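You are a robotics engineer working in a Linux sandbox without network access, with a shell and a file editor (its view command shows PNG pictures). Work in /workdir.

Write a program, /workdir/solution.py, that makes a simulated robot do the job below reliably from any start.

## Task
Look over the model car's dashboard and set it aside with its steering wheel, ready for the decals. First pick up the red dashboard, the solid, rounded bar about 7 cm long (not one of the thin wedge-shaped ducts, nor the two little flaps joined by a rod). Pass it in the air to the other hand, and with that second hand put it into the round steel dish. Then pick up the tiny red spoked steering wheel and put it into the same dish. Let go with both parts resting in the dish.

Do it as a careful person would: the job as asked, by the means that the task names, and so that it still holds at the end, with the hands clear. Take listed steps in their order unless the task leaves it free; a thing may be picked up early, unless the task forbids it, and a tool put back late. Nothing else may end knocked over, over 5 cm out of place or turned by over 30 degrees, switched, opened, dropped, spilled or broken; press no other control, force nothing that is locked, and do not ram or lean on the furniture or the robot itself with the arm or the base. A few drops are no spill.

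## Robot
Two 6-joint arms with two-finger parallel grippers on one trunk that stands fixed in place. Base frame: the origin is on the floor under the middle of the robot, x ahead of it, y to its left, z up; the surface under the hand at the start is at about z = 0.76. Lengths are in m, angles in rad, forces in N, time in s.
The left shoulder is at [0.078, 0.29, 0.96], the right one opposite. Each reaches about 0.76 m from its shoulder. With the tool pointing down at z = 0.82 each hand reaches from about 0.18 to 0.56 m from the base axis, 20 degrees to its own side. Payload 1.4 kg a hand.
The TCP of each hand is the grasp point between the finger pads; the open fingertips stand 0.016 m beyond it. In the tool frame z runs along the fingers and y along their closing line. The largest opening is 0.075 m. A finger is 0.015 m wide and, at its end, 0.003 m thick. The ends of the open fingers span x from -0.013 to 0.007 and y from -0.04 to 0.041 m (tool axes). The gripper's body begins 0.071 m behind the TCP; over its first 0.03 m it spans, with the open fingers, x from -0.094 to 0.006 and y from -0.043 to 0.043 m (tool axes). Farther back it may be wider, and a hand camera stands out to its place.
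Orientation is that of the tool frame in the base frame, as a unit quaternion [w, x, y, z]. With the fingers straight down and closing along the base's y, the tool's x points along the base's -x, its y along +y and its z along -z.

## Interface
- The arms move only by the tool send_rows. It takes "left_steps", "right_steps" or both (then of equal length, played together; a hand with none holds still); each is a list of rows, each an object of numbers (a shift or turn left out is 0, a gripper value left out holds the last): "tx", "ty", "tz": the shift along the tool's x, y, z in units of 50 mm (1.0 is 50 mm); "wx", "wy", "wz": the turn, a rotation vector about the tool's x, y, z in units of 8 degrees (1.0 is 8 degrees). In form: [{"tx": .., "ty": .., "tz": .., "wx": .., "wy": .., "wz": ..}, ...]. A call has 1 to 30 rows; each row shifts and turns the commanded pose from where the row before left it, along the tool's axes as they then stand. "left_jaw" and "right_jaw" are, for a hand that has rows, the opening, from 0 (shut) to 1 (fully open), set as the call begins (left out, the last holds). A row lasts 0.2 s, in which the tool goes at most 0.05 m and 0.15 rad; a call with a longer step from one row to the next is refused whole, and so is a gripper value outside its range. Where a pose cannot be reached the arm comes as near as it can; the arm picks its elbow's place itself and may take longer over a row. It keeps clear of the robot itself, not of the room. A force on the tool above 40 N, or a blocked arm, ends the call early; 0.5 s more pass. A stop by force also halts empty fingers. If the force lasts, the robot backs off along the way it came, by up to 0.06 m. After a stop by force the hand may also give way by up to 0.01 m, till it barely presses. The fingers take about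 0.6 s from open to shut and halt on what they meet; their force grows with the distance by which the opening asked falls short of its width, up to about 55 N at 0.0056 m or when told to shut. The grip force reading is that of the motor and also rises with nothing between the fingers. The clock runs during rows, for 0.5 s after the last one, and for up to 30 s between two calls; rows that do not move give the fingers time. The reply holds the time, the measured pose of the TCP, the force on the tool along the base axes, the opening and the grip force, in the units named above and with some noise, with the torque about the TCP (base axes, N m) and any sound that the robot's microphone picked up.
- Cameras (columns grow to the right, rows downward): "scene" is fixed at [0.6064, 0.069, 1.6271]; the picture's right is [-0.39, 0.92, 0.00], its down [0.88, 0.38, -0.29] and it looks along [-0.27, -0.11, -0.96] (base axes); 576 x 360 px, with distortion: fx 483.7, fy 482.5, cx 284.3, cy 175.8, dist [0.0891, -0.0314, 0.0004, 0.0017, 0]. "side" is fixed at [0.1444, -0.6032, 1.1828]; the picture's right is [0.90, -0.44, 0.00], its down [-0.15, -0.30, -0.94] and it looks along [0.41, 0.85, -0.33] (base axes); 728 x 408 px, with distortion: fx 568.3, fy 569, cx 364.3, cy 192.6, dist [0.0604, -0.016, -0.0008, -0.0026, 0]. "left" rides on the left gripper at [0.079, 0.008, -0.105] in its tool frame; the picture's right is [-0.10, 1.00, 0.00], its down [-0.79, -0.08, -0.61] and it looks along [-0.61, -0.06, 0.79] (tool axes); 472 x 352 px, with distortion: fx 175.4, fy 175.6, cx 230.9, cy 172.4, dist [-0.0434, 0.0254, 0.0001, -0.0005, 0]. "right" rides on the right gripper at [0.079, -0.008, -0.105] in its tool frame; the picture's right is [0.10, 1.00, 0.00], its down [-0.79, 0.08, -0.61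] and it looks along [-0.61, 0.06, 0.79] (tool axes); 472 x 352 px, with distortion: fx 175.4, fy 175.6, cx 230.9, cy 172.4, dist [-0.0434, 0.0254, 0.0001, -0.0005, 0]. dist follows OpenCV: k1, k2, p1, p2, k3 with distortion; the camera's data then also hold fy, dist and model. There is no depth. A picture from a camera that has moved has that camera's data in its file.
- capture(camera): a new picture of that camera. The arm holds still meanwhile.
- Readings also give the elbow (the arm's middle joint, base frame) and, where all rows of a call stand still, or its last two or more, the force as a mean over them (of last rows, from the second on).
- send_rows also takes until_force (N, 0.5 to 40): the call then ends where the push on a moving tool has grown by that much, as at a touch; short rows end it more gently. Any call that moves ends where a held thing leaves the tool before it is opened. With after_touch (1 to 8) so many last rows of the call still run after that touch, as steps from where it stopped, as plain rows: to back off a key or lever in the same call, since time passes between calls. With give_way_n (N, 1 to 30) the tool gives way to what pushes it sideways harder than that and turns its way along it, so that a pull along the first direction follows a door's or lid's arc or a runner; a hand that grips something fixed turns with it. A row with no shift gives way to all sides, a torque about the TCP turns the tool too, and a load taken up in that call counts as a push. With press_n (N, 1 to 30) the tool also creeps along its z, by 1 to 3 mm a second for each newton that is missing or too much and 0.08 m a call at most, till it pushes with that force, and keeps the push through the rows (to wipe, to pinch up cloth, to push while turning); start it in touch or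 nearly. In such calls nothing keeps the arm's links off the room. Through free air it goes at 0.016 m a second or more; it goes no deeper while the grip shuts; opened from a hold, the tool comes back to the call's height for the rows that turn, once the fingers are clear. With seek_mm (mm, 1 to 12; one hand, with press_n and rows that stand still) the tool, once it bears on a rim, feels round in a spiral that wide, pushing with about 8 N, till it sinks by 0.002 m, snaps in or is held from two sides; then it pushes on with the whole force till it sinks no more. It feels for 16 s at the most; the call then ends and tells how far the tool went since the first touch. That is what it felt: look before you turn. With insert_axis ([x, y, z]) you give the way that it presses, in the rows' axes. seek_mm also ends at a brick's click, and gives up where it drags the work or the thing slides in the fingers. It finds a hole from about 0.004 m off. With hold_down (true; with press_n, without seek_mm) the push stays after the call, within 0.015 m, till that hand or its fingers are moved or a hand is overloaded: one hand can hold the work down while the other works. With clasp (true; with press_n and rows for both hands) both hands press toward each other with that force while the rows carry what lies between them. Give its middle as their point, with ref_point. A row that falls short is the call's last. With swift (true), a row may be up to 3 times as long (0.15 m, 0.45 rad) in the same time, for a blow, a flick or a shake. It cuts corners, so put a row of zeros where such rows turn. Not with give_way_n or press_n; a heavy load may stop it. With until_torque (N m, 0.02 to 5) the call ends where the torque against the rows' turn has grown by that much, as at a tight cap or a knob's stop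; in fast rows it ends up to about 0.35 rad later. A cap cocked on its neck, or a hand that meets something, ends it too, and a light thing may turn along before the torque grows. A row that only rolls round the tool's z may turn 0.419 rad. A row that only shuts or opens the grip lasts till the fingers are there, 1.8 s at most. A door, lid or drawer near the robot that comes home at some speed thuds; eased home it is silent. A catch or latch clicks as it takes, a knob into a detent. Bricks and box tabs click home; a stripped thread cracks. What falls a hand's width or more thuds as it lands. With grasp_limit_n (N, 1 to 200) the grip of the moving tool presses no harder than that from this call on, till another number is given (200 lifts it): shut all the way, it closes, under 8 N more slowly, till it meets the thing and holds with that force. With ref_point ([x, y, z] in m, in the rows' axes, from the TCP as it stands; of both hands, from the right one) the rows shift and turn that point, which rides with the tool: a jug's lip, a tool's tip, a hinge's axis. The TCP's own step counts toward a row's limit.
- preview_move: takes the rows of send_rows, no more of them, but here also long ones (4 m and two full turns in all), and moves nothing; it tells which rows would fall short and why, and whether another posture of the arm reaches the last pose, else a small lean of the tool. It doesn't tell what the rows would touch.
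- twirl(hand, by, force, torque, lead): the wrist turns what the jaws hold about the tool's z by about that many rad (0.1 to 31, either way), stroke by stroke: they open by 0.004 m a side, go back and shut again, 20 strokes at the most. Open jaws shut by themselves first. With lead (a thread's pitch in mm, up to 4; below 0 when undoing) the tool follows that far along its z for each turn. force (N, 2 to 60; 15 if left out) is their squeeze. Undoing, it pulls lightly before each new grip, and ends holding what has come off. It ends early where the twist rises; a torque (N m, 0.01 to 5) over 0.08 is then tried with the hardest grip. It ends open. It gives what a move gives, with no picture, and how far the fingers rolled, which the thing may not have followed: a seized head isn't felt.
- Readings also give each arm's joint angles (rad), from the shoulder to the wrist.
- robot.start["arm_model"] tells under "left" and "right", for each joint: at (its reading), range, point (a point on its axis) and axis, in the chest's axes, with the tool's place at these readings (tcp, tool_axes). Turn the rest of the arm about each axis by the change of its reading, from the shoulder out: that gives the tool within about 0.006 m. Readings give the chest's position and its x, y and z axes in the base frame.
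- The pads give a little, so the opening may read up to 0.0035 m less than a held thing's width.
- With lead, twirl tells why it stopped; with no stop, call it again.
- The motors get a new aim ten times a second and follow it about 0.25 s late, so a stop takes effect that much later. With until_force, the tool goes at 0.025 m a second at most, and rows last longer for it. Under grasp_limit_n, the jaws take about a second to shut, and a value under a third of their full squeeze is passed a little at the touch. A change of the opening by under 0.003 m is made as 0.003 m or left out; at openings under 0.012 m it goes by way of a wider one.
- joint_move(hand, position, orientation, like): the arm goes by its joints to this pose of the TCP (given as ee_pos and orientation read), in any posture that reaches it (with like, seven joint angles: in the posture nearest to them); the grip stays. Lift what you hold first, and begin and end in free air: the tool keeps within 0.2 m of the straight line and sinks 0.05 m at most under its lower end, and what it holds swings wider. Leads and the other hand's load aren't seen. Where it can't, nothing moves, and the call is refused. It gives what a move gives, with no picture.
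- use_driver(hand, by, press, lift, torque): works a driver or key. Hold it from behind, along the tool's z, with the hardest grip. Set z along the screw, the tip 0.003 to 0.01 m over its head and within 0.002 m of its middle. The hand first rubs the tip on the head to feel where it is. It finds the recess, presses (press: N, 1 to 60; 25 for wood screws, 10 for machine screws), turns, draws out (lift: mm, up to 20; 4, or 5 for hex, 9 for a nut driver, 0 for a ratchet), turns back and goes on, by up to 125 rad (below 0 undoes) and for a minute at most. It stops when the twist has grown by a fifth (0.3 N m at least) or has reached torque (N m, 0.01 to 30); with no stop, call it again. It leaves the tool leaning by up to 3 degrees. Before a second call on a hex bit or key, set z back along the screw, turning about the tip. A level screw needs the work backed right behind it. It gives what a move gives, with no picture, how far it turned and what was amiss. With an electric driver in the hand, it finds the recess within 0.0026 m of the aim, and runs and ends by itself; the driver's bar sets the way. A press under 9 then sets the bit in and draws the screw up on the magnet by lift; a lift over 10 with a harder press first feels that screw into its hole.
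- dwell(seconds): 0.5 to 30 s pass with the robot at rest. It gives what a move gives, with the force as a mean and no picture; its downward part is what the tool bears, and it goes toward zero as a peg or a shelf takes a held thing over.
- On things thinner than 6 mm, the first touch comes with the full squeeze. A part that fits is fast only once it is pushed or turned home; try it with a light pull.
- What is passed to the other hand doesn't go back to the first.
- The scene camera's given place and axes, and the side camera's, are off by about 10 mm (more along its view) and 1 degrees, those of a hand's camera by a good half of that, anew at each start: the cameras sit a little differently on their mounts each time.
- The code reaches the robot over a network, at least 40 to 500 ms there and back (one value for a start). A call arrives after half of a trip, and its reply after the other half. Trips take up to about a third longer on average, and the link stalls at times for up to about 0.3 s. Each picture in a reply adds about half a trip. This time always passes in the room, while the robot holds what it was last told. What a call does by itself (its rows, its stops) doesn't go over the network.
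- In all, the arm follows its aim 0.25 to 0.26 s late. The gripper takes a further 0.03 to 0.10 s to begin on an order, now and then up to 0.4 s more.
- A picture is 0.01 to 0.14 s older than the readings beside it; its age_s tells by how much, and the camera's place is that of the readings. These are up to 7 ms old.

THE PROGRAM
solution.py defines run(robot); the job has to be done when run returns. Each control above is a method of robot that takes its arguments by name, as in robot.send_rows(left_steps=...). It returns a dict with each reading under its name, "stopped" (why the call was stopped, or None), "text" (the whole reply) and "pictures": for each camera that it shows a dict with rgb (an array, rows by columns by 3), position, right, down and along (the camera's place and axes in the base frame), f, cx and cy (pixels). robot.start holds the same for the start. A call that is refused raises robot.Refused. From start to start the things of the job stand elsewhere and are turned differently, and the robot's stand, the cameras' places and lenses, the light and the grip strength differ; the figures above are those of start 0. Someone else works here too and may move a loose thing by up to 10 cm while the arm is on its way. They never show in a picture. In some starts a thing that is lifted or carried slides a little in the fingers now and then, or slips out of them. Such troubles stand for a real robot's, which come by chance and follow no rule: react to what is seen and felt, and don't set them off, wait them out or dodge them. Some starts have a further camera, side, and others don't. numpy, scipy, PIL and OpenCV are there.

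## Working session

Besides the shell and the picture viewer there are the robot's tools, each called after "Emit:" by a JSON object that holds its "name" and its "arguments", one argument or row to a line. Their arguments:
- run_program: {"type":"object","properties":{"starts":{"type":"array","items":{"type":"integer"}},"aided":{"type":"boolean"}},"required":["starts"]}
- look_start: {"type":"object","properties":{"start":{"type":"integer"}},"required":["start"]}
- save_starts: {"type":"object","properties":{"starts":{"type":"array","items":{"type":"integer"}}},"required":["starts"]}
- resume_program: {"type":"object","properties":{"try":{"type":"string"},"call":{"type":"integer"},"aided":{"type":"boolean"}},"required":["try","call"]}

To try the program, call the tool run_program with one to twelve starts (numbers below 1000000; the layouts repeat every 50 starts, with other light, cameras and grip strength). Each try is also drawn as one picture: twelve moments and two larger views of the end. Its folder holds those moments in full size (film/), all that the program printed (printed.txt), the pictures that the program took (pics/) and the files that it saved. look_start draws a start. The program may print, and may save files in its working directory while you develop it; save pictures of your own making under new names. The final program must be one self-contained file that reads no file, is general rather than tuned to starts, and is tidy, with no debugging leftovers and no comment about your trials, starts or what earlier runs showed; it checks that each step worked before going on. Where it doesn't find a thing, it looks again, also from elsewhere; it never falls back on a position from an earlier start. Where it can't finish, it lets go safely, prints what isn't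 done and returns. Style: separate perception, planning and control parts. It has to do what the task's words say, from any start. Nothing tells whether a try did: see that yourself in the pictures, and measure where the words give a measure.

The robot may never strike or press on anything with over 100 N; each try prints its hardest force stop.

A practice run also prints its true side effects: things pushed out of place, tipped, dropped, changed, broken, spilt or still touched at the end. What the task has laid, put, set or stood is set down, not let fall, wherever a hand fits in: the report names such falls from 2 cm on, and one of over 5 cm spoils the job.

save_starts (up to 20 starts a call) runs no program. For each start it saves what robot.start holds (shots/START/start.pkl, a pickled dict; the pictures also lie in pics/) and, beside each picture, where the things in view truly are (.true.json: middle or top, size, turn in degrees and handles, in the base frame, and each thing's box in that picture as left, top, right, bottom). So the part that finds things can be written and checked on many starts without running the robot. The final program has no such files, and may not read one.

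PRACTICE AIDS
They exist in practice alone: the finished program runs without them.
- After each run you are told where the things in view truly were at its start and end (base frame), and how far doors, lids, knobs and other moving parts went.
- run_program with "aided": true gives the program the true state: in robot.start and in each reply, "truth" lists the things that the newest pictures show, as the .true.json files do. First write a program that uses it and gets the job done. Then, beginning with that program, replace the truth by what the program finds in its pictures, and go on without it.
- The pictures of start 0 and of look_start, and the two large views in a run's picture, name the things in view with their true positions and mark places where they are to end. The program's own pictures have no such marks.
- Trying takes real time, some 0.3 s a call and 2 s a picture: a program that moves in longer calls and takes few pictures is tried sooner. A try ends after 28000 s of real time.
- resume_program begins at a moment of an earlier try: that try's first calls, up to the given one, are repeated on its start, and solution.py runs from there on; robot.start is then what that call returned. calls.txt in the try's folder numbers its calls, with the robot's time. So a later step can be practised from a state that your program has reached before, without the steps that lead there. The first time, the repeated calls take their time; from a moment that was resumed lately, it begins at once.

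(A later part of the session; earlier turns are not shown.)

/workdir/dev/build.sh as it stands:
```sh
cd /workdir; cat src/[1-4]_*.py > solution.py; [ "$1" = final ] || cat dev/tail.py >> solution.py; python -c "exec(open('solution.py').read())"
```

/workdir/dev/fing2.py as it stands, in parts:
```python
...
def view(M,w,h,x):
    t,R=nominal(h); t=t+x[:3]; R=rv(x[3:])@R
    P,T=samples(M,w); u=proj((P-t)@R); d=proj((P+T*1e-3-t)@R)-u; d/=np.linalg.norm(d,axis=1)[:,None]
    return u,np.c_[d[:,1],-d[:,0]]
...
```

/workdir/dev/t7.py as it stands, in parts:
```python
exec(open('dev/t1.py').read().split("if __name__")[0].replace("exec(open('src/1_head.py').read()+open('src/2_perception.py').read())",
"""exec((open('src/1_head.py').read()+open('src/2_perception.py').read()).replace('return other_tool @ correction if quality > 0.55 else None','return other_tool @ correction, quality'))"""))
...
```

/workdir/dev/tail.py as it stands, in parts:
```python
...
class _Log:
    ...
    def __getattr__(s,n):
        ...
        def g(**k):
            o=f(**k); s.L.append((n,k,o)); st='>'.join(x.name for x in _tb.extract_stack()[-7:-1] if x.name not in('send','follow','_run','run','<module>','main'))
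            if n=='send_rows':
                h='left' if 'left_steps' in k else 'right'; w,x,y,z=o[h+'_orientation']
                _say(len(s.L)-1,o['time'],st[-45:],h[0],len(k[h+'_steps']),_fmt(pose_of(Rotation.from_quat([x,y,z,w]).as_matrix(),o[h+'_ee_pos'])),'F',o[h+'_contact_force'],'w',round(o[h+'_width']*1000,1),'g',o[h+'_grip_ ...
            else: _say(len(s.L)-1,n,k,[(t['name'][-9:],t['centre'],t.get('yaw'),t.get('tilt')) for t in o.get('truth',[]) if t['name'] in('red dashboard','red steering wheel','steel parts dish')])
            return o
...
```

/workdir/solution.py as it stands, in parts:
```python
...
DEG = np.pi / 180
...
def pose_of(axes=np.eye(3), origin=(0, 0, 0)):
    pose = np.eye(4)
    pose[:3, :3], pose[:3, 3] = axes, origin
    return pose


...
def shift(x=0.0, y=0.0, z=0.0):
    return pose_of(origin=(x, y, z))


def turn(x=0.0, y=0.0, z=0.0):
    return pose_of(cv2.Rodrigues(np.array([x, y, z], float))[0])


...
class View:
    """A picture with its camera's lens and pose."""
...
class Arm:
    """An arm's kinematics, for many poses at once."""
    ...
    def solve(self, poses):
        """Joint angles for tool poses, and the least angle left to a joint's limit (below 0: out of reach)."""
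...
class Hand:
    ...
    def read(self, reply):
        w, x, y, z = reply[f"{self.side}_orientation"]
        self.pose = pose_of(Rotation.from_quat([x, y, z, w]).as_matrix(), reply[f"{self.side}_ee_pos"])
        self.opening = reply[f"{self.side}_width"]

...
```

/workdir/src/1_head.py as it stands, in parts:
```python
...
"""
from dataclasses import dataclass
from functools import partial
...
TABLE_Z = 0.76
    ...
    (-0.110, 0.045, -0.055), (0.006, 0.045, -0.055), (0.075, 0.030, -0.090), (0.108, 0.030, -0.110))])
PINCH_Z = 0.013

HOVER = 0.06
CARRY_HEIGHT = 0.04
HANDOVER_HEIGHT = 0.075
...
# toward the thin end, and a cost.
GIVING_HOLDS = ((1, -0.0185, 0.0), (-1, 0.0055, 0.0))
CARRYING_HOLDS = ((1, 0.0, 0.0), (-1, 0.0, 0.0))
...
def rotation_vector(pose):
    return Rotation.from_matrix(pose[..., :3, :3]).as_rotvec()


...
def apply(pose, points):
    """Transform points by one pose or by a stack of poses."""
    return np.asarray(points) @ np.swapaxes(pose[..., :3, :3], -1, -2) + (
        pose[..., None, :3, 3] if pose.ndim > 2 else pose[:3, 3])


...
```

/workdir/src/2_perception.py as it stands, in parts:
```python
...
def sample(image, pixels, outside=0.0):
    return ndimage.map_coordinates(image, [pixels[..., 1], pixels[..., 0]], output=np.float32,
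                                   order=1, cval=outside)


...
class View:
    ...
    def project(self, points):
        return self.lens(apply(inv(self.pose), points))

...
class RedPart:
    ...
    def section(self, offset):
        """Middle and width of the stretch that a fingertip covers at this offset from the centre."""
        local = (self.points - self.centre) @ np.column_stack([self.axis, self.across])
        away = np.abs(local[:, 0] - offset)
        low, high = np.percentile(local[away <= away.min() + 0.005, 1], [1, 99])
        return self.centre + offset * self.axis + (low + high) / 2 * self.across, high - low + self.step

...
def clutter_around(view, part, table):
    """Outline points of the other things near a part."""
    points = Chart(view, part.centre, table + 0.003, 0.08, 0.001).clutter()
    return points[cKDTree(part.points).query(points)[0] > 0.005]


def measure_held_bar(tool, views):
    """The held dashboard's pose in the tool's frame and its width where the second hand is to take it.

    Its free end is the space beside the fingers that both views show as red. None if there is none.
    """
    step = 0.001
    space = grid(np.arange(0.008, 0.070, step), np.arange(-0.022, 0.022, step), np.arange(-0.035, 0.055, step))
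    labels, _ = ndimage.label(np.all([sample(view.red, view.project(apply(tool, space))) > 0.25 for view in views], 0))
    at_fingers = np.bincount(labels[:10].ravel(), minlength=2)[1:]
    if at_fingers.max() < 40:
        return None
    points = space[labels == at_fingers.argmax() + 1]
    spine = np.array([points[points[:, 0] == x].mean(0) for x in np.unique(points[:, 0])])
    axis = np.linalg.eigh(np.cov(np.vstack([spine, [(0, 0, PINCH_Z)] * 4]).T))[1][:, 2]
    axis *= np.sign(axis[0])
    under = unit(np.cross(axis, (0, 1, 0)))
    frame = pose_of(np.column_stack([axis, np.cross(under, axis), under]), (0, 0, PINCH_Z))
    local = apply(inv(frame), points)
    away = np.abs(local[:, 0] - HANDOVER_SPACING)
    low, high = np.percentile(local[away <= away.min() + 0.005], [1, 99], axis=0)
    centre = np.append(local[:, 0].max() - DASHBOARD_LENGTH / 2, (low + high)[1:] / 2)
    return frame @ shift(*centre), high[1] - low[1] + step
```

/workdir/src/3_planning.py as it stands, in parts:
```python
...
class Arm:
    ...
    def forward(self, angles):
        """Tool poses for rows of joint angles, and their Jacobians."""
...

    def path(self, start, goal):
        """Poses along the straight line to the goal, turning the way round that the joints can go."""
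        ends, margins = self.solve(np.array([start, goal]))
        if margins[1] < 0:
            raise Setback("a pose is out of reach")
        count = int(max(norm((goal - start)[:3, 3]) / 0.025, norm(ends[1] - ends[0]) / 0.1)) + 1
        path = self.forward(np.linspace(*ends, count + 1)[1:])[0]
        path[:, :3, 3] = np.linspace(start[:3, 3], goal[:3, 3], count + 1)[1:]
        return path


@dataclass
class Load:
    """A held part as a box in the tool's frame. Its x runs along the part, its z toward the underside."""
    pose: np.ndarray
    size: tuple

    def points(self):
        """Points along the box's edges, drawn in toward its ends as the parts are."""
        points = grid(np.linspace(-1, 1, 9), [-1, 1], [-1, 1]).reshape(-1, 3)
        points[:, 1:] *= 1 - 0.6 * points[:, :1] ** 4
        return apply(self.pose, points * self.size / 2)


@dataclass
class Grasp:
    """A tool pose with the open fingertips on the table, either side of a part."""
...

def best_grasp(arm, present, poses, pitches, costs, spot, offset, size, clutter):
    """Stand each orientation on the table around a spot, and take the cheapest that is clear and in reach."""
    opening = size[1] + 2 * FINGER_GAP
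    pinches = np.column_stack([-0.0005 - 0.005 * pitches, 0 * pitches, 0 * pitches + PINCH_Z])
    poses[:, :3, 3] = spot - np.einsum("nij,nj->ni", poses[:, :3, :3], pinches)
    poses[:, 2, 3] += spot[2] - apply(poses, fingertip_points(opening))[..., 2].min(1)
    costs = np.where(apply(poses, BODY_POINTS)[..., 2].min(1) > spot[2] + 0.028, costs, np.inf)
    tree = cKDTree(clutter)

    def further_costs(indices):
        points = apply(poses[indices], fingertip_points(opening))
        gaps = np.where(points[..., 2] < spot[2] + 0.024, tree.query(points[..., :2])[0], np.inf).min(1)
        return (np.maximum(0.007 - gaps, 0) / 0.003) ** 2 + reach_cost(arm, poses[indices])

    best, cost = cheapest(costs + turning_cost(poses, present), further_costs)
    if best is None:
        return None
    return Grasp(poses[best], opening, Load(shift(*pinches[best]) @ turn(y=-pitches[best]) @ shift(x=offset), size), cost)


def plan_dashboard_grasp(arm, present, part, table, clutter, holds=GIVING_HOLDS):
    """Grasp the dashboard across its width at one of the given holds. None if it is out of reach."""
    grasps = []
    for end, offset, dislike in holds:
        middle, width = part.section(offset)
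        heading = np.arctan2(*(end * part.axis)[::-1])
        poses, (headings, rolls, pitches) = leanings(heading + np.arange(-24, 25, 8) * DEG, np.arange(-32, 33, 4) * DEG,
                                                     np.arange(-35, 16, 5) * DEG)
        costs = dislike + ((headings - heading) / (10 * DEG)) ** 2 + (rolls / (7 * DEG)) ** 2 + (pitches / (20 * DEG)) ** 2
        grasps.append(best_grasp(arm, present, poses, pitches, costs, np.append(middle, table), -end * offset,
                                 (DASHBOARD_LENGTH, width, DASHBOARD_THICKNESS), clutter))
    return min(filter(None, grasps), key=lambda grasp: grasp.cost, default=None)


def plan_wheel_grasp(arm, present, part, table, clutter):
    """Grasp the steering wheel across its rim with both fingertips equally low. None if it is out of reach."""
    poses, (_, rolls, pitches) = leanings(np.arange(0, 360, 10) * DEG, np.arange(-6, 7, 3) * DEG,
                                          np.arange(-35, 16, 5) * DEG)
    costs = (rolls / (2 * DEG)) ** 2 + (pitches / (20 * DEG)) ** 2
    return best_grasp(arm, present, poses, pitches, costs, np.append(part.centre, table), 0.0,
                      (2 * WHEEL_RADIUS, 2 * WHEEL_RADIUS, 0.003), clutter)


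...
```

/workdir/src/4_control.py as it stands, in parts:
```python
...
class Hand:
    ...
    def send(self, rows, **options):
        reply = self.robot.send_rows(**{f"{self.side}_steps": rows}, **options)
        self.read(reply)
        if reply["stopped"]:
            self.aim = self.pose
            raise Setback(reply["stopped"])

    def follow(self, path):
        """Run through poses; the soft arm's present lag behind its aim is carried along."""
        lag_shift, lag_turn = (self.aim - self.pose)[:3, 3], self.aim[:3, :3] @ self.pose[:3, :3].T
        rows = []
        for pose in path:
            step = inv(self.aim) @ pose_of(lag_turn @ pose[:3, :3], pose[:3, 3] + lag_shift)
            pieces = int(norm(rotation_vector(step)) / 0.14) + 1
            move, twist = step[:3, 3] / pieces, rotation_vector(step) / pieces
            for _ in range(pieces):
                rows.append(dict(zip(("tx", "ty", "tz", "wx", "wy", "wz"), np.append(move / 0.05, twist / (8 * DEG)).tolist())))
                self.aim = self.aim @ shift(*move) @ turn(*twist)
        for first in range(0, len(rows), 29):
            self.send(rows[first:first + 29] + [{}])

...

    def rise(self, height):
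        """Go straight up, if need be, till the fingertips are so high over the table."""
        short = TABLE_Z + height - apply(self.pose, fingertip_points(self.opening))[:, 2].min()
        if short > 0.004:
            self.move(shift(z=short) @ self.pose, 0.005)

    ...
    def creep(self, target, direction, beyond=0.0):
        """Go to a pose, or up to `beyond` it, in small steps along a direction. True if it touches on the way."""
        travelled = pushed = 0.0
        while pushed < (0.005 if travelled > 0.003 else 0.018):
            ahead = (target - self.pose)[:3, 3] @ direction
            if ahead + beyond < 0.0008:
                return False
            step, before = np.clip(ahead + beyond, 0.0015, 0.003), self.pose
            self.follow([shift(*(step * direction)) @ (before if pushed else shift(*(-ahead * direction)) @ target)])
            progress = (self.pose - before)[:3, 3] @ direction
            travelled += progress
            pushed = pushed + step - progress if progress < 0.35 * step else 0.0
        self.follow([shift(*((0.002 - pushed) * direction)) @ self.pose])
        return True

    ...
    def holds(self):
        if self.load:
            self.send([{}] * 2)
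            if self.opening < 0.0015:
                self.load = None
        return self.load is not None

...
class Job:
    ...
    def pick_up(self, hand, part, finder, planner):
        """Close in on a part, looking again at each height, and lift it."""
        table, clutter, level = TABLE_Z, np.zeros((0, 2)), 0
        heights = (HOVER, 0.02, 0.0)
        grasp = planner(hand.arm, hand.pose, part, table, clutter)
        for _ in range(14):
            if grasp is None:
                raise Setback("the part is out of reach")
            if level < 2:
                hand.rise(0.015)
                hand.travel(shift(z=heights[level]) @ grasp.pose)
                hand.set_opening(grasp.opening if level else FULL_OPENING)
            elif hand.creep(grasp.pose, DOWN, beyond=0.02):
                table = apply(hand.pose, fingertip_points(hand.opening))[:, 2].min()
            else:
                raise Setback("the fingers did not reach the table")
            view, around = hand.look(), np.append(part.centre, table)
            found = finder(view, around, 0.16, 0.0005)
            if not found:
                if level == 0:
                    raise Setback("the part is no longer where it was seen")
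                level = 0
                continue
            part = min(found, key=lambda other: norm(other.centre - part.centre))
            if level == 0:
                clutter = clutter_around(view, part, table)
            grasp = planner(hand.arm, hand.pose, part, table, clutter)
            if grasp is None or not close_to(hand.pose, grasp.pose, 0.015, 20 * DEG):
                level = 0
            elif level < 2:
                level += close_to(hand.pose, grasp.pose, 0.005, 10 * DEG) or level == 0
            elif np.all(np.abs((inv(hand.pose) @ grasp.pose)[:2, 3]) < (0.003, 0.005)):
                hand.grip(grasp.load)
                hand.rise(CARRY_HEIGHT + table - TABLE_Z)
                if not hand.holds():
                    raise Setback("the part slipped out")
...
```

View /workdir/dev/m.png

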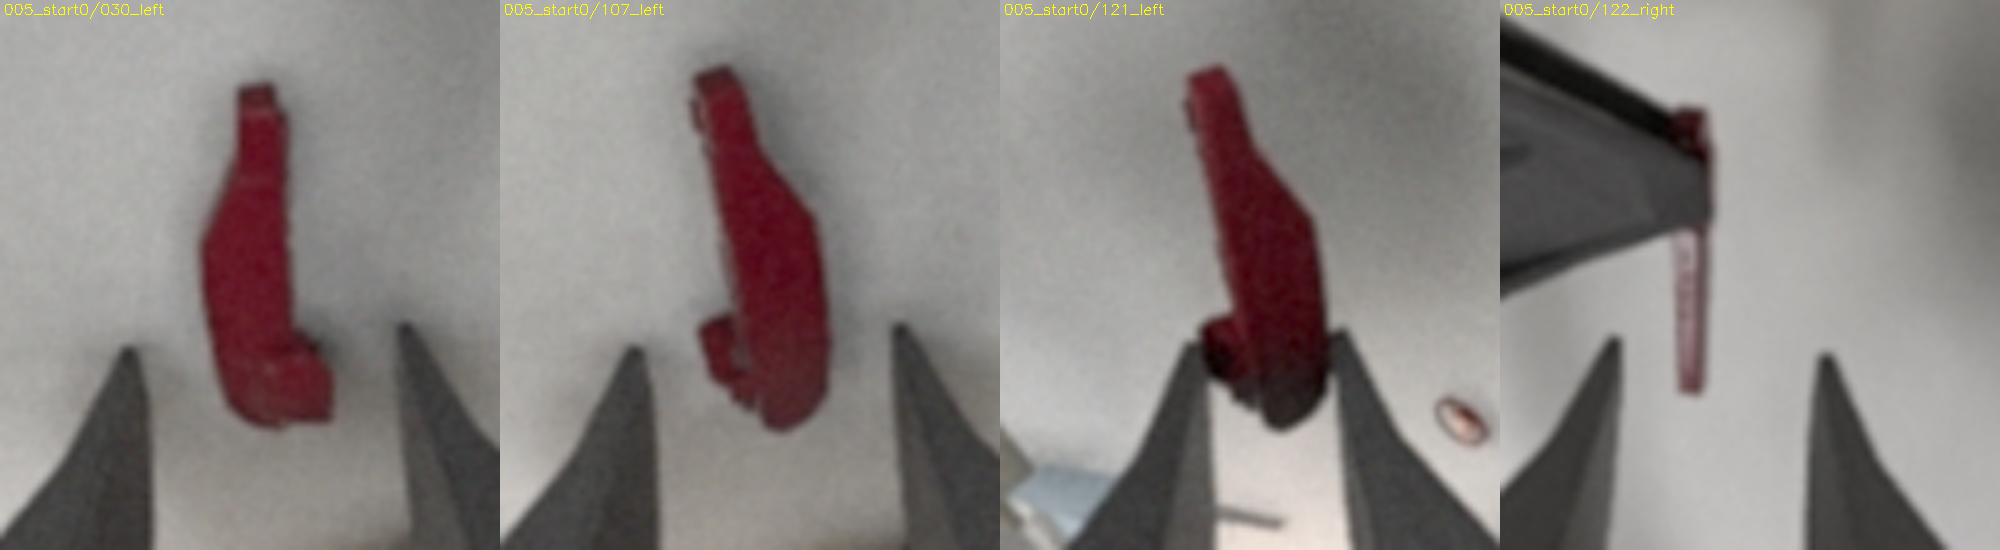

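```bash
cd /workdir && cat > dev/lag.py <<'EOF'
import sys,pickle
exec(open('solution.py').read()); _say=lambda *a:None
def tool(o,h):
    w,x,y,z=o[h+'_orientation']; return pose_of(Rotation.from_quat([x,y,z,w]).as_matrix(),o[h+'_ee_pos'])
def series(f,h):
    L=pickle.load(open(f+'/log.pkl','rb')); d=L[0][2]; A=Arm(d,h); A.limits[2,0]-=18*DEG
    aim=tool(d,h); C=[aim];M=[aim];I=[0]
    for i,(n,k,o) in enumerate(L):
        if n!='send_rows' or h+'_steps' not in k: continue
        for r in k[h+'_steps']: aim=aim@shift(*[r.get(a,0)*.05 for a in('tx','ty','tz')])@turn(*[r.get(a,0)*8*DEG for a in('wx','wy','wz')])
        if o['stopped']: aim=tool(o,h)
        C.append(aim);M.append(tool(o,h));I.append(i)
    (qc,mc),(qm,mm)=A.solve(np.array(C)),A.solve(np.array(M))
    return np.degrees(qc),np.degrees(qm),I,(mc>=0)&(mm>=0)
if __name__=='__main__':
    qc,qm,I,ok=series(sys.argv[1],sys.argv[2])
    for j in range(1,min(len(I),int(sys.argv[3]))): print(I[j],'dcmd',(qc[j]-qc[j-1]).round(1),'dq',(qm[j]-qm[j-1]).round(1),'lag',(qc[j]-qm[j]).round(2),'' if ok[j] else 'X')
EOF
python dev/lag.py runs/005_start0 left 60
```

```text
3 dcmd [0. 0. 0. 0. 0. 0.] dq [-0.1 -0.   0.  -0.   0.   0. ] lag [ 0.09  0.01 -0.02  0.   -0.   -0.02] 
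7 dcmd [-55.8 -13.2  18.6  -5.4  -0.4 -55.7] dq [-55.4 -13.5  19.3  -5.3  -0.2 -55.1] lag [-0.28  0.34 -0.8  -0.1  -0.15 -0.62] 
10 dcmd [-0.3  0.4 -0.9 -0.1 -0.2 -0.6] dq [-0.6  0.5 -1.1 -0.1 -0.1 -1. ] lag [-0.07  0.3  -0.55 -0.15 -0.21 -0.18] 
13 dcmd [ 53.1  57.8 -59.6  -7.9   1.9  36.3] dq [ 52.8  57.7 -60.4  -7.9   1.7  35.9] lag [ 0.25  0.36  0.21 -0.12 -0.01  0.24] 
14 dcmd [ 0.5  0.3  0.5  0.  -0.2  0.6] dq [ 0.3  0.1  0.7 -0.4 -0.3  0.4] lag [0.4  0.56 0.07 0.31 0.13 0.48] 
15 dcmd [0. 0. 0. 0. 0. 0.] dq [0.1 0.  0.3 0.1 0.  0.3] lag [ 0.33  0.52 -0.24  0.19  0.13  0.16] 
17 dcmd [ 0.8  2.9  3.6 -6.6 -0.2 -1.1] dq [ 0.9  2.9  2.7 -6.   0.1 -0.5] lag [ 0.25  0.56  0.67 -0.36 -0.09 -0.38] 
18 dcmd [-0.   0.   0.9 -0.4 -0.1 -0.5] dq [-0.1  0.5  0.3 -0.1 -0.1 -0.5] lag [ 0.29  0.1   1.26 -0.71 -0.03 -0.38] 
19 dcmd [0. 0. 0. 0. 0. 0.] dq [ 0.1 -0.2  0.7 -0.4  0.1 -0. ] lag [ 0.19  0.3   0.59 -0.27 -0.15 -0.36] 
21 dcmd [  0.1  -5.4  11.2 -11.    0.7   0.4] dq [  0.   -3.9  11.2 -10.8   0.4   0. ] lag [ 0.26 -1.26  0.64 -0.5   0.18  0.07] 
22 dcmd [ 0.1 -0.1  1.2 -2.7  0.4  0.4] dq [ 0.1 -0.7  2.  -3.2  0.3  0.1] lag [ 0.29 -0.7  -0.17  0.05  0.29  0.38] 
23 dcmd [ 0.   0.7 -0.7  0.3  0.1  0.3] dq [-0.   0.1 -0.3  0.2 -0.1  0.4] lag [ 0.34 -0.11 -0.6   0.08  0.5   0.33] 
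24 dcmd [-0.   0.3  0.2 -0.5  0.  -0. ] dq [ 0.  -0.   0.1 -0.2  0.1  0. ] lag [ 0.29  0.22 -0.46 -0.15  0.42  0.32] 
25 dcmd [ 0.  -0.4 -0.3  0.7  0.   0. ] dq [-0.   0.1 -0.3  0.5 -0.1  0. ] lag [ 0.31 -0.29 -0.39  0.06  0.49  0.31] 
27 dcmd [0. 0. 0. 0. 0. 0.] dq [ 0.  -0.1  0.1 -0.2  0.   0. ] lag [ 0.29 -0.22 -0.52  0.22  0.45  0.29] 
28 dcmd [0. 0. 0. 0. 0. 0.] dq [-0. -0. -0.  0. -0. -0.] lag [ 0.29 -0.2  -0.51  0.19  0.45  0.29] 
29 dcmd [-0.2 -2.5 -3.2  6.8 -0.2 -0. ] dq [ 0.1 -2.7 -3.7  7.   0.2  0.3] lag [0. 0. 0. 0. 0. 0.] 
30 dcmd [0. 0. 0. 0. 0. 0.] dq [-0. -0. -0.  0. -0. -0.] lag [ 0.    0.01  0.01 -0.02  0.    0.  ] 
31 dcmd [-54.2 -53.9  47.1  21.4  -2.3 -35.9] dq [-54.  -53.8  47.5  21.5  -1.9 -35.5] lag [-0.16 -0.08 -0.37 -0.11 -0.41 -0.4 ] 
34 dcmd [ 52.3  56.5 -57.8 -10.1  -0.4  45.8] dq [ 52.   55.9 -58.1 -10.2  -0.7  45.1] lag [ 0.23  0.46 -0.02 -0.03 -0.18  0.36] 
35 dcmd [ 0.3  0.9 -0.5  0.7 -0.3  0.7] dq [ 0.3  0.8 -0.5  0.6 -0.2  0.8] lag [ 0.24  0.57 -0.01  0.08 -0.26  0.27] 
36 dcmd [0. 0. 0. 0. 0. 0.] dq [ 0.1  0.2 -0.1  0.2 -0.1 -0. ] lag [ 0.17  0.4   0.1  -0.08 -0.18  0.31] 
38 dcmd [ 0.7  3.3  3.  -6.3 -0.2 -0.8] dq [ 0.7  3.2  2.5 -5.9 -0.2 -0.2] lag [ 0.19  0.52  0.61 -0.42 -0.13 -0.24] 
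39 dcmd [ 0.1 -0.   0.8 -0.5  0.1 -0.6] dq [ 0.1 -0.   1.  -0.7  0.1 -0.3] lag [ 0.12  0.49  0.37 -0.18 -0.14 -0.47] 
40 dcmd [0. 0. 0. 0. 0. 0.] dq [ 0.  -0.   0.1 -0.1  0.   0. ] lag [ 0.12  0.5   0.3  -0.12 -0.14 -0.48] 
42 dcmd [ 1.9 -3.6  7.5 -7.5  5.6  0.6] dq [ 1.8 -2.   8.1 -7.7  4.9  0.1] lag [ 0.22 -1.05 -0.23 -0.01  0.62  0.03] 
43 dcmd [ 0.1  0.2  0.6 -2.6  0.8  0.4] dq [ 0.1 -0.1  0.  -2.   1.1  0.1] lag [ 0.2  -0.85  0.34 -0.54  0.36  0.31] 
44 dcmd [-0.   0.3  0.2 -0.5  0.  -0. ] dq [-0.   0.2 -0.2 -0.2 -0.   0.1] lag [ 0.22 -0.74  0.73 -0.79  0.37  0.23] 
45 dcmd [-0.  -0.4 -0.3  0.7  0.  -0. ] dq [-0.  -0.1  0.   0.  -0.  -0. ] lag [ 0.24 -1.08  0.38 -0.09  0.37  0.25] 
47 dcmd [ 0. -1. -1.  2.  0.  0.] dq [ 0.  -1.2  0.1  1.6  0.  -0. ] lag [ 0.21 -0.88 -0.78  0.34  0.35  0.3 ] 
48 dcmd [ 0.   0.2 -1.2  0.5  0.1  0. ] dq [ 0.1  0.1 -1.6  0.7  0.3  0. ] lag [ 0.14 -0.8  -0.38  0.13  0.16  0.31] 
49 dcmd [-0.2 -1.1  0.8  1.  -0.5  0.6] dq [-0.1 -0.8  0.3  0.8 -0.2  0.7] lag [ 0.12 -1.09  0.1   0.38 -0.2   0.23] 
50 dcmd [-0.  -0.3  0.5  0.2 -0.4 -0.1] dq [ 0.1 -0.1  0.1  0.5 -0.3  0.1] lag [-0.02 -1.28  0.56  0.07 -0.24  0.09] 
51 dcmd [0. 0. 0. 0. 0. 0.] dq [-0.  -0.   0.   0.1 -0.1 -0. ] lag [ 0.01 -1.25  0.55 -0.04 -0.18  0.11] 
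53 dcmd [-0.1 -0.2  1.  -1.  -0.2 -0.4] dq [-0.1 -0.7  1.7 -1.3  0.  -0.2] lag [-0.06 -0.69 -0.09  0.23 -0.34 -0.06] 
54 dcmd [-0.   0.7 -0.6  0.1 -0.1 -0.2] dq [-0.   0.1 -0.3  0.4 -0.1 -0.1] lag [-0.09 -0.08 -0.32 -0.05 -0.33 -0.18] 
55 dcmd [ 0.   0.2  0.3 -0.5 -0.   0. ] dq [-0.1  0.   0.1 -0.3 -0.   0. ] lag [-0.03  0.15 -0.11 -0.23 -0.32 -0.22] 
56 dcmd [ 0.   0.2  0.3 -0.5  0.   0. ] dq [ 0.1 -0.   0.3 -0.7 -0.  -0. ] lag [-0.17  0.44 -0.12  0.01 -0.31 -0.22] 
57 dcmd [ 0.   0.2  0.3 -0.5  0.   0. ] dq [-0.1  0.1 -0.2 -0.2 -0.  -0.1] lag [-0.11  0.59  0.32 -0.33 -0.29 -0.15] 
58 dcmd [-0.   0.3  0.2 -0.5 -0.  -0. ] dq [ 0.   0.1  0.1 -0.5 -0.  -0. ] lag [-0.12  0.74  0.47 -0.35 -0.28 -0.14] 
59 dcmd [-0.1  0.5 -0.4  1.3  0.1 -0.1] dq [-0.1  0.3  0.2  0.5  0.   0.1] lag [-0.07  0.94 -0.19  0.46 -0.25 -0.3 ] 
60 dcmd [ 0.   0.5 -0.3  0.1  0.  -0.2] dq [ 0.1  0.4  0.2 -0.   0.  -0.1] lag [-0.11  1.07 -0.66  0.65 -0.25 -0.32] 
61 dcmd [-0.   0.5 -0.2 -0.5 -0.  -0. ] dq [-0.   0.8 -0.2  0.1 -0.1 -0.1] lag [-0.12  0.72 -0.62  0.09 -0.17 -0.25] 
62 dcmd [-0.   0.2  0.5 -1.5  0.1  0.1] dq [ 0.   0.2 -0.1 -1.6  0.1  0. ] lag [-0.14  0.65 -0.06  0.19 -0.23 -0.21] 
63 dcmd [ 0.   0.3  0.2 -0.5  0.   0. ] dq [ 0.   0.2  0.  -0.2  0.   0. ] lag [-0.17  0.76  0.11 -0.1  -0.24 -0.24] 
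64 dcmd [-0.   0.   0.7 -0.1 -0.1  0. ] dq [-0.   0.4  0.5  0.  -0.   0. ] lag [-0.18  0.38  0.31 -0.22 -0.29 -0.23] 
65 dcmd [-0.   0.1  0.5 -0.9 -0.1  0. ] dq [-0.   0.   0.  -0.1 -0.  -0. ] lag [-0.16  0.47  0.83 -1.11 -0.33 -0.19] 
66 dcmd [ 0.   0.3  0.2 -0.5  0.  -0. ] dq [ 0.  0. -0.  0.  0.  0.] lag [-0.17  0.75  1.02 -1.58 -0.33 -0.2 ] 
67 dcmd [-0.  -0.4 -0.2  0.6 -0.  -0. ] dq [-0.1  0.  -0.1  0.1 -0.2 -0. ] lag [-0.12  0.34  0.95 -1.17 -0.17 -0.17] 
69 dcmd [ 0.  -1.4 -1.   2.4  0.   0. ] dq [ 0.  -0.1  0.   0.5 -0.1 -0.1] lag [-0.12 -0.98 -0.07  0.7  -0.08 -0.1 ] 
70 dcmd [ 0.1 -1.2 -1.2  2.   0.2  0.1] dq [ 0.  -1.  -1.1  2.6  0.2  0.1] lag [-0.08 -1.27 -0.15  0.03 -0.04 -0.14] 
71 dcmd [-0.2 -0.2 -1.2  0.   0.1  0.1] dq [-0.1 -0.7 -1.1  0.1  0.1 -0.1] lag [-0.21 -0.8  -0.26 -0.01 -0.08 -0.03] 
72 dcmd [-0.1  0.4 -0.  -0.1 -0.   0.1] dq [-0.1  0.  -0.1 -0.  -0.1  0.1] lag [-0.19 -0.43 -0.21 -0.05 -0.   -0.02] 
73 dcmd [ 0.   0.4  0.  -0.   0.1  0. ] dq [ 0.   0.1  0.  -0.1 -0.  -0.1] lag [-0.19 -0.13 -0.22  0.04  0.08  0.09] 
74 dcmd [0. 0. 0. 0. 0. 0.] dq [ 0.  -0.1  0.2 -0.2  0.1 -0. ] lag [-0.21 -0.01 -0.42  0.25  0.03  0.1 ] 
76 dcmd [-0.1  0.3  0.1 -0.  -0.1  0. ] dq [-0.   0.  -0.   0.   0.   0.1] lag [-0.31  0.29 -0.31  0.18 -0.03  0.02] 
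77 dcmd [ 0.   0.2  0.3 -0.5  0.   0. ] dq [ 0.   0.2 -0.2  0.1  0.  -0. ] lag [-0.32  0.37  0.2  -0.39 -0.04  0.02] 
78 dcmd [-0.   0.2  0.3 -0.5 -0.   0. ] dq [-0.  -0.1  0.5 -0.9 -0.  -0. ] lag [-0.31  0.75 -0.05 -0.01 -0.    0.05] 
79 dcmd [-0.   0.2  0.2 -0.5  0.   0. ] dq [ 0.   0.   0.3 -0.5  0.1  0. ] lag [-0.34  0.98 -0.06 -0.03 -0.1   0.04] 
```

```bash
cd /workdir && python - <<'EOF'
import pickle
exec(open('solution.py').read())
L=pickle.load(open('runs/005_start0/log.pkl','rb'))
p=L[102][2]['pictures']['right']; v=View(p)
print(v.red[138:172:4,210:226].round(2)); print(p['rgb'][150,210:226].T); print(v.red[60:100,260:330].std())
EOF
```

```text
[[-0.01 -0.01 -0.    0.    0.03  0.07  0.08  0.08  0.09  0.15  0.15  0.07  0.03  0.01 -0.01 -0.01]
 [-0.   -0.01 -0.    0.01  0.04  0.09  0.12  0.13  0.12  0.15  0.14  0.08  0.02  0.   -0.01 -0.01]
 [-0.01 -0.    0.    0.01  0.04  0.11  0.17  0.2   0.19  0.22  0.17  0.07  0.03  0.   -0.   -0.01]
 [-0.01 -0.01 -0.01  0.    0.04  0.11  0.18  0.19  0.19  0.22  0.17  0.08  0.02 -0.   -0.   -0.01]
 [-0.01 -0.01 -0.    0.01  0.04  0.09  0.17  0.18  0.18  0.21  0.16  0.05  0.01  0.   -0.   -0.  ]
 [-0.01 -0.01 -0.01 -0.    0.03  0.1   0.17  0.2   0.22  0.25  0.16  0.04  0.01  0.   -0.   -0.01]
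 [-0.   -0.   -0.01 -0.    0.03  0.1   0.19  0.24  0.28  0.28  0.16  0.05  0.01  0.   -0.01  0.  ]
 [-0.01 -0.   -0.   -0.01  0.02  0.09  0.23  0.35  0.4   0.31  0.13  0.04  0.   -0.   -0.   -0.01]
 [-0.01 -0.01 -0.   -0.01  0.    0.    0.01  0.01  0.01  0.01 -0.   -0.   -0.    0.   -0.   -0.01]]
[[163 163 163 166 156 118 108 118 113  86  80 111 148 167 170 167]
 [162 162 162 163 147 102  86  93  88  64  63  99 142 165 168 166]
 [159 159 159 161 146 103  88  95  90  65  63  99 141 162 165 164]]
0.009475502
```

```bash
cd /workdir && python - <<'EOF'
p='src/2_perception.py'; s=open(p).read()
s=s.replace('''    labels, _ = ndimage.label(np.all([sample(view.red, view.project(apply(tool, space))) > 0.25 for view in views], 0))
''','''    red = np.array([sample(view.red, view.project(apply(tool, space))) for view in views])
    labels, _ = ndimage.label((red.min(0) > 0.08) & (red.max(0) > 0.2))  # one face may be pale with glare
''')
open(p,'w').write(s)
p='src/3_planning.py'; s=open(p).read()
old=s[s.index("    def path(self"):s.index("@dataclass\nclass Load")]
s=s.replace(old,'''    def path(self, start, goal):
        """Joint angles from start to goal along a straight line, easing in and out."""
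        ends = self.solve(np.array([start, goal]))[0]
        size = max(norm((goal - start)[:3, 3]) / 0.022, norm(ends[1] - ends[0]) / 0.085)
        share = (1 - np.cos(np.linspace(0, np.pi, int(size + 2 * size ** 0.5) + 3)))[:, None] / 2
        poses = self.forward(ends[0] + share * (ends[1] - ends[0]))[0]
        poses[:, :3, 3] = start[:3, 3] + share * (goal - start)[:3, 3]
        return self.solve(poses)[0]


''')
s=s.replace('''    pose: np.ndarray
    opening: float
    load: Load
    cost: float
''','''    pose: np.ndarray
    opening: float
    load: Load
    cost: float
    spot: np.ndarray
    offset: float

    def moved_to(self, part, table):
        """The same grasp on the part as it is now seen."""
        spot = np.append(part.section(self.offset)[0], table)
        return replace(self, pose=shift(*(spot - self.spot)) @ self.pose, spot=spot)
''')
s=s.replace("def best_grasp(arm, present, poses, pitches, costs, spot, offset, size, clutter):","def best_grasp(arm, present, poses, pitches, costs, spot, end, offset, size, clutter):")
s=s.replace('''    return Grasp(poses[best], opening, Load(shift(*pinches[best]) @ turn(y=-pitches[best]) @ shift(x=offset), size), cost)''','''    load = Load(shift(*pinches[best]) @ turn(y=-pitches[best]) @ shift(x=-end * offset), size)
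    return Grasp(poses[best], opening, load, cost, spot, offset)''')
s=s.replace("np.append(middle, table), -end * offset,","np.append(middle, table), end, offset,").replace("np.append(part.centre, table), 0.0,","np.append(part.centre, table), 1, 0.0,")
open(p,'w').write(s)
p='src/1_head.py'; s=open(p).read()
s=s.replace("import dataclass","import dataclass, replace").replace("PINCH_Z = 0.013\n","PINCH_Z = 0.013\n# How far each joint trails its aim before friction lets it move.\nJOINT_LAG = np.array([0.2, 0.6, 0.25, 0.1, 0.2, 0.25]) * DEG\n")
s=s.replace("GIVING_HOLDS = ((1, -0.0185, 0.0), (-1, 0.0055, 0.0))","GIVING_HOLDS = ((1, 0.0, 0.0), (-1, 0.005, 0.0))")
open(p,'w').write(s)
p='src/4_control.py'; s=open(p).read()
old=s[s.index("    def follow(self"):s.index("    def rise(")]
s=s.replace(old,'''    def step_to(self, target):
        """Go straight to a pose, aiming each moving joint ahead by what friction holds it back."""
        path = self.arm.path(self.pose, target)
        lead = self.arm.solve(self.aim[None])[0][0] - path[0]
        aims = []
        for change, angles in zip(np.diff(path, axis=0), path[1:]):
            lead = lead + (np.sign(change) * JOINT_LAG - lead) * np.minimum(np.abs(change) / (2 * DEG), 1)
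            aims.append(angles + lead)
        rows = []
        for aim in self.arm.forward(np.array(aims))[0]:
            step = inv(self.aim) @ aim
            pieces = int(max(norm(step[:3, 3]) / 0.045, norm(rotation_vector(step)) / 0.14)) + 1
            move, twist = step[:3, 3] / pieces, rotation_vector(step) / pieces
            for _ in range(pieces):
                rows.append(dict(zip(("tx", "ty", "tz", "wx", "wy", "wz"), np.append(move / 0.05, twist / (8 * DEG)).tolist())))
                self.aim = self.aim @ shift(*move) @ turn(*twist)
        for first in range(0, len(rows), 27):
            self.send(rows[first:first + 27] + [{}] * 3)

    def move(self, target, tolerance=0.003):
        """Go straight to a pose and take up what friction and sag leave."""
        for _ in range(4):
            self.step_to(target)
            if norm((target - self.pose)[:3, 3]) < tolerance:
                break

''')
s=s.replace('''            self.follow([shift(*(step * direction)) @ (before if pushed else shift(*(-ahead * direction)) @ target)])
''','''            aside = 0 if pushed else 0.6 * ((target - before)[:3, 3] - ahead * direction)
            self.step_to(shift(*(step * direction + aside)) @ before)
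''').replace("self.follow([shift(*((0.002 - pushed) * direction)) @ self.pose])","self.step_to(shift(*((0.003 - pushed) * direction)) @ self.pose)")
s=s.replace("self.opening < 0.0015","self.opening < 0.002")
old=s[s.index("            if level == 0:\n                clutter ="):s.index("            if grasp is None or not close_to")]
s=s.replace(old,'''            if level == 0:
                grasp = planner(hand.arm, hand.pose, part, table, clutter_around(view, part, table))
            else:
                grasp = grasp.moved_to(part, table)
''').replace("table, clutter, level = TABLE_Z, np.zeros((0, 2)), 0","table, level = TABLE_Z, 0").replace("        grasp = planner(hand.arm, hand.pose, part, table, clutter)\n        for","        grasp = planner(hand.arm, hand.pose, part, table, np.zeros((0, 2)))\n        for")
open(p,'w').write(s)
EOF
sed -i "s/'send','follow'/'send','step_to','stow_dashboard','stow_wheel','move'/" dev/tail.py; sh dev/build.sh
```

```text
(no output)
```

Emit:
{"name": "run_program", "arguments": {
  "starts": [0,1,4],
  "aided": true
}}

```text
start 0: the program crashed; ended at 183 s after 106 calls; force stops 0; side effects: none; picture: runs/006_start0/film.png
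truly, at the start (base frame, m): red dashboard middle [0.486, 0.079, 0.765], turned 161.0 degrees; steel parts dish middle [0.586, -0.059, 0.768], turned 66.0 degrees; red steering wheel middle [0.491, -0.034, 0.762], turned -2.0 degrees; tweezers leaf middle [0.551, -0.25, 0.763], turned to -0.0 degrees (shut 0.0, open 4.0); steel tweezers middle [0.556, -0.25, 0.764], turned -90.0 degrees; red cabin tub middle [0.606, 0.102, 0.771], turned -70.0 degrees
truly, at the end (base frame, m): red dashboard middle [0.485, 0.086, 0.763], turned 20.0 degrees; steel parts dish middle [0.586, -0.059, 0.768], turned 66.0 degrees; red steering wheel middle [0.491, -0.034, 0.762], turned -2.0 degrees; red cabin tub middle [0.606, 0.102, 0.771], turned -70.0 degrees; small clear bag middle [0.73, 0.038, 0.763]; steel tweezers middle [0.556, -0.25, 0.764], turned -90.0 degrees; tweezers leaf middle [0.551, -0.25, 0.763], turned to -0.0 degrees (shut 0.0, open 4.0); grey sanding stick middle [0.565, 0.45, 0.762], turned -86.0 degrees; red headlamp cover pair middle [0.758, 0.025, 0.761], turned -99.0 degrees; red car seat middle [0.725, 0.251, 0.771], turned -150.0 degrees; grey brake disc middle [0.768, 0.024, 0.762], turned -110.0 degrees; left-hand red intake duct middle [0.747, 0.215, 0.765], turned -52.0 degrees; toothpick middle [0.787, 0.03, 0.766], turned -171.0 degrees; black chassis pan middle [0.767, -0.105, 0.77], turned -90.0 degrees; toothpick middle [0.793, 0.012, 0.761], turned -106.0 degrees; toothpick middle [0.798, 0.086, 0.761], turned -100.0 degrees
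truly, parts that move: tweezers leaf turns from 0 (shut) to 4 (open) degrees: -0 at the start, -0 to -0 on the way, -0 at the end
setback: the dashboard's free end is not in view
setback: the dashboard's free end is not in view
setback: the dashboard's free end is not in view
not done
Traceback (most recent call last):
  File "solution.py", line 1115, in run
    try: _run(r)
         ~~~~^^^
  File "solution.py", line 1078, in run
    hand.park()
    ~~~~~~~~~^^
  File "solution.py", line 866, in park
    self.travel(shift(0.25, 0.42 * self.outward, 0.95) @ turn(y=np.pi), 0.03)
    ~~~~~~~~~~~^^^^^^^^^^^^^^^^^^^^^^^^^^^^^^^^^^^^^^^^^^^^^^^^^^^^^^^^^^^^^^
  File "solution.py", line 824, in travel
    self.move(target, tolerance)
    ~~~~~~~~~^^^^^^^^^^^^^^^^^^^
  File "solution.py", line 810, in move
    self.step_to(target)
    ~~~~~~~~~~~~^^^^^^^^
  File "solution.py", line 805, in step_to
    self.send(rows[first:first + 27] + [{}] * 3)
    ~~~~~~~~~^^^^^^^^^^^^^^^^^^^^^^^^^^^^^^^^^^^
  File "solution.py", line 786, in send
    raise Setback(reply["stopped"])
<run_path>.Setback: stopped in row 13 (left hand): the held thing left the tool; the commanded pose is now the measured one

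start 1: the program ran to its end; ended at 240 s after 127 calls; force stops 0; side effects: dashboard is still touched; picture: runs/006_start1/film.png
truly, at the start (base frame, m): red dashboard middle [0.505, 0.044, 0.765], turned -57.0 degrees; steel parts dish middle [0.593, -0.028, 0.768], turned 94.0 degrees; red steering wheel middle [0.536, -0.117, 0.762], turned -136.0 degrees; red cabin tub middle [0.606, 0.102, 0.771], turned -70.0 degrees; tweezers leaf middle [0.551, -0.25, 0.763], turned to -0.0 degrees (shut 0.0, open 4.0); steel tweezers middle [0.556, -0.25, 0.764], turned -90.0 degrees
truly, at the end (base frame, m): red dashboard middle [0.25, 0.407, 0.939], turned 8.0 degrees; steel parts dish middle [0.593, -0.028, 0.768], turned 94.0 degrees; red steering wheel middle [0.536, -0.117, 0.762], turned -136.0 degrees; grey sanding stick middle [0.565, 0.45, 0.762], turned -86.0 degrees; tweezers leaf middle [0.551, -0.25, 0.763], turned to -0.0 degrees (shut 0.0, open 4.0); steel tweezers middle [0.556, -0.25, 0.764], turned -90.0 degrees; open kit box middle [0.485, -0.715, 0.784], turned 180.0 degrees; red body shell middle [0.445, -0.761, 0.782], turned -92.0 degrees; clear window piece middle [0.538, -0.689, 0.767], turned -170.0 degrees; rear silver model wheel middle [0.513, -0.737, 0.767], turned -90.0 degrees; rear model tyre middle [0.513, -0.737, 0.767], turned -90.0 degrees
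truly, parts that move: tweezers leaf turns from 0 (shut) to 4 (open) degrees: -0 at the start, -0 to -0 on the way, -0 at the end
setback: the dashboard's free end is not in view
setback: the dashboard's free end is not in view
setback: the dashboard's free end is not in view
not done

start 4: the program ran to its end; ended at 226 s after 109 calls; force stops 0; side effects: dashboard is still touched; picture: runs/006_start4/film.png
truly, at the start (base frame, m): red dashboard middle [0.424, 0.111, 0.765], turned -141.0 degrees; steel parts dish middle [0.521, -0.079, 0.768], turned -6.0 degrees; red steering wheel middle [0.344, -0.167, 0.762], turned -22.0 degrees; grey sanding stick middle [0.515, 0.45, 0.762], turned -86.0 degrees; tweezers leaf middle [0.501, -0.25, 0.763], turned to -0.0 degrees (shut 0.0, open 4.0); steel tweezers middle [0.506, -0.25, 0.764], turned -90.0 degrees; steel paint stirrer middle [0.582, 0.628, 0.761], turned 0.0 degrees
truly, at the end (base frame, m): red dashboard middle [0.251, 0.424, 0.939], turned -179.0 degrees; steel parts dish middle [0.521, -0.079, 0.768], turned -6.0 degrees; red steering wheel middle [0.344, -0.167, 0.762], turned -22.0 degrees; tweezers leaf middle [0.501, -0.25, 0.763], turned to -0.0 degrees (shut 0.0, open 4.0); steel tweezers middle [0.506, -0.25, 0.764], turned -90.0 degrees; open kit box middle [0.435, -0.715, 0.784], turned 180.0 degrees; red body shell middle [0.395, -0.761, 0.782], turned -92.0 degrees; clear window piece middle [0.488, -0.689, 0.767], turned -170.0 degrees; rear silver model wheel middle [0.463, -0.737, 0.767], turned -90.0 degrees; rear model tyre middle [0.463, -0.737, 0.767], turned -90.0 degrees; kit box lid middle [0.645, -0.432, 0.78], turned 0.0 degrees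; front silver model wheel middle [0.505, -0.72, 0.765], turned -90.0 degrees
truly, parts that move: tweezers leaf turns from 0 (shut) to 4 (open) degrees: -0 at the start, -0 to -0 on the way, -0 at the end
setback: the dashboard's free end is not in view
setback: the dashboard's free end is not in view
setback: the dashboard's free end is not in view
not done
```

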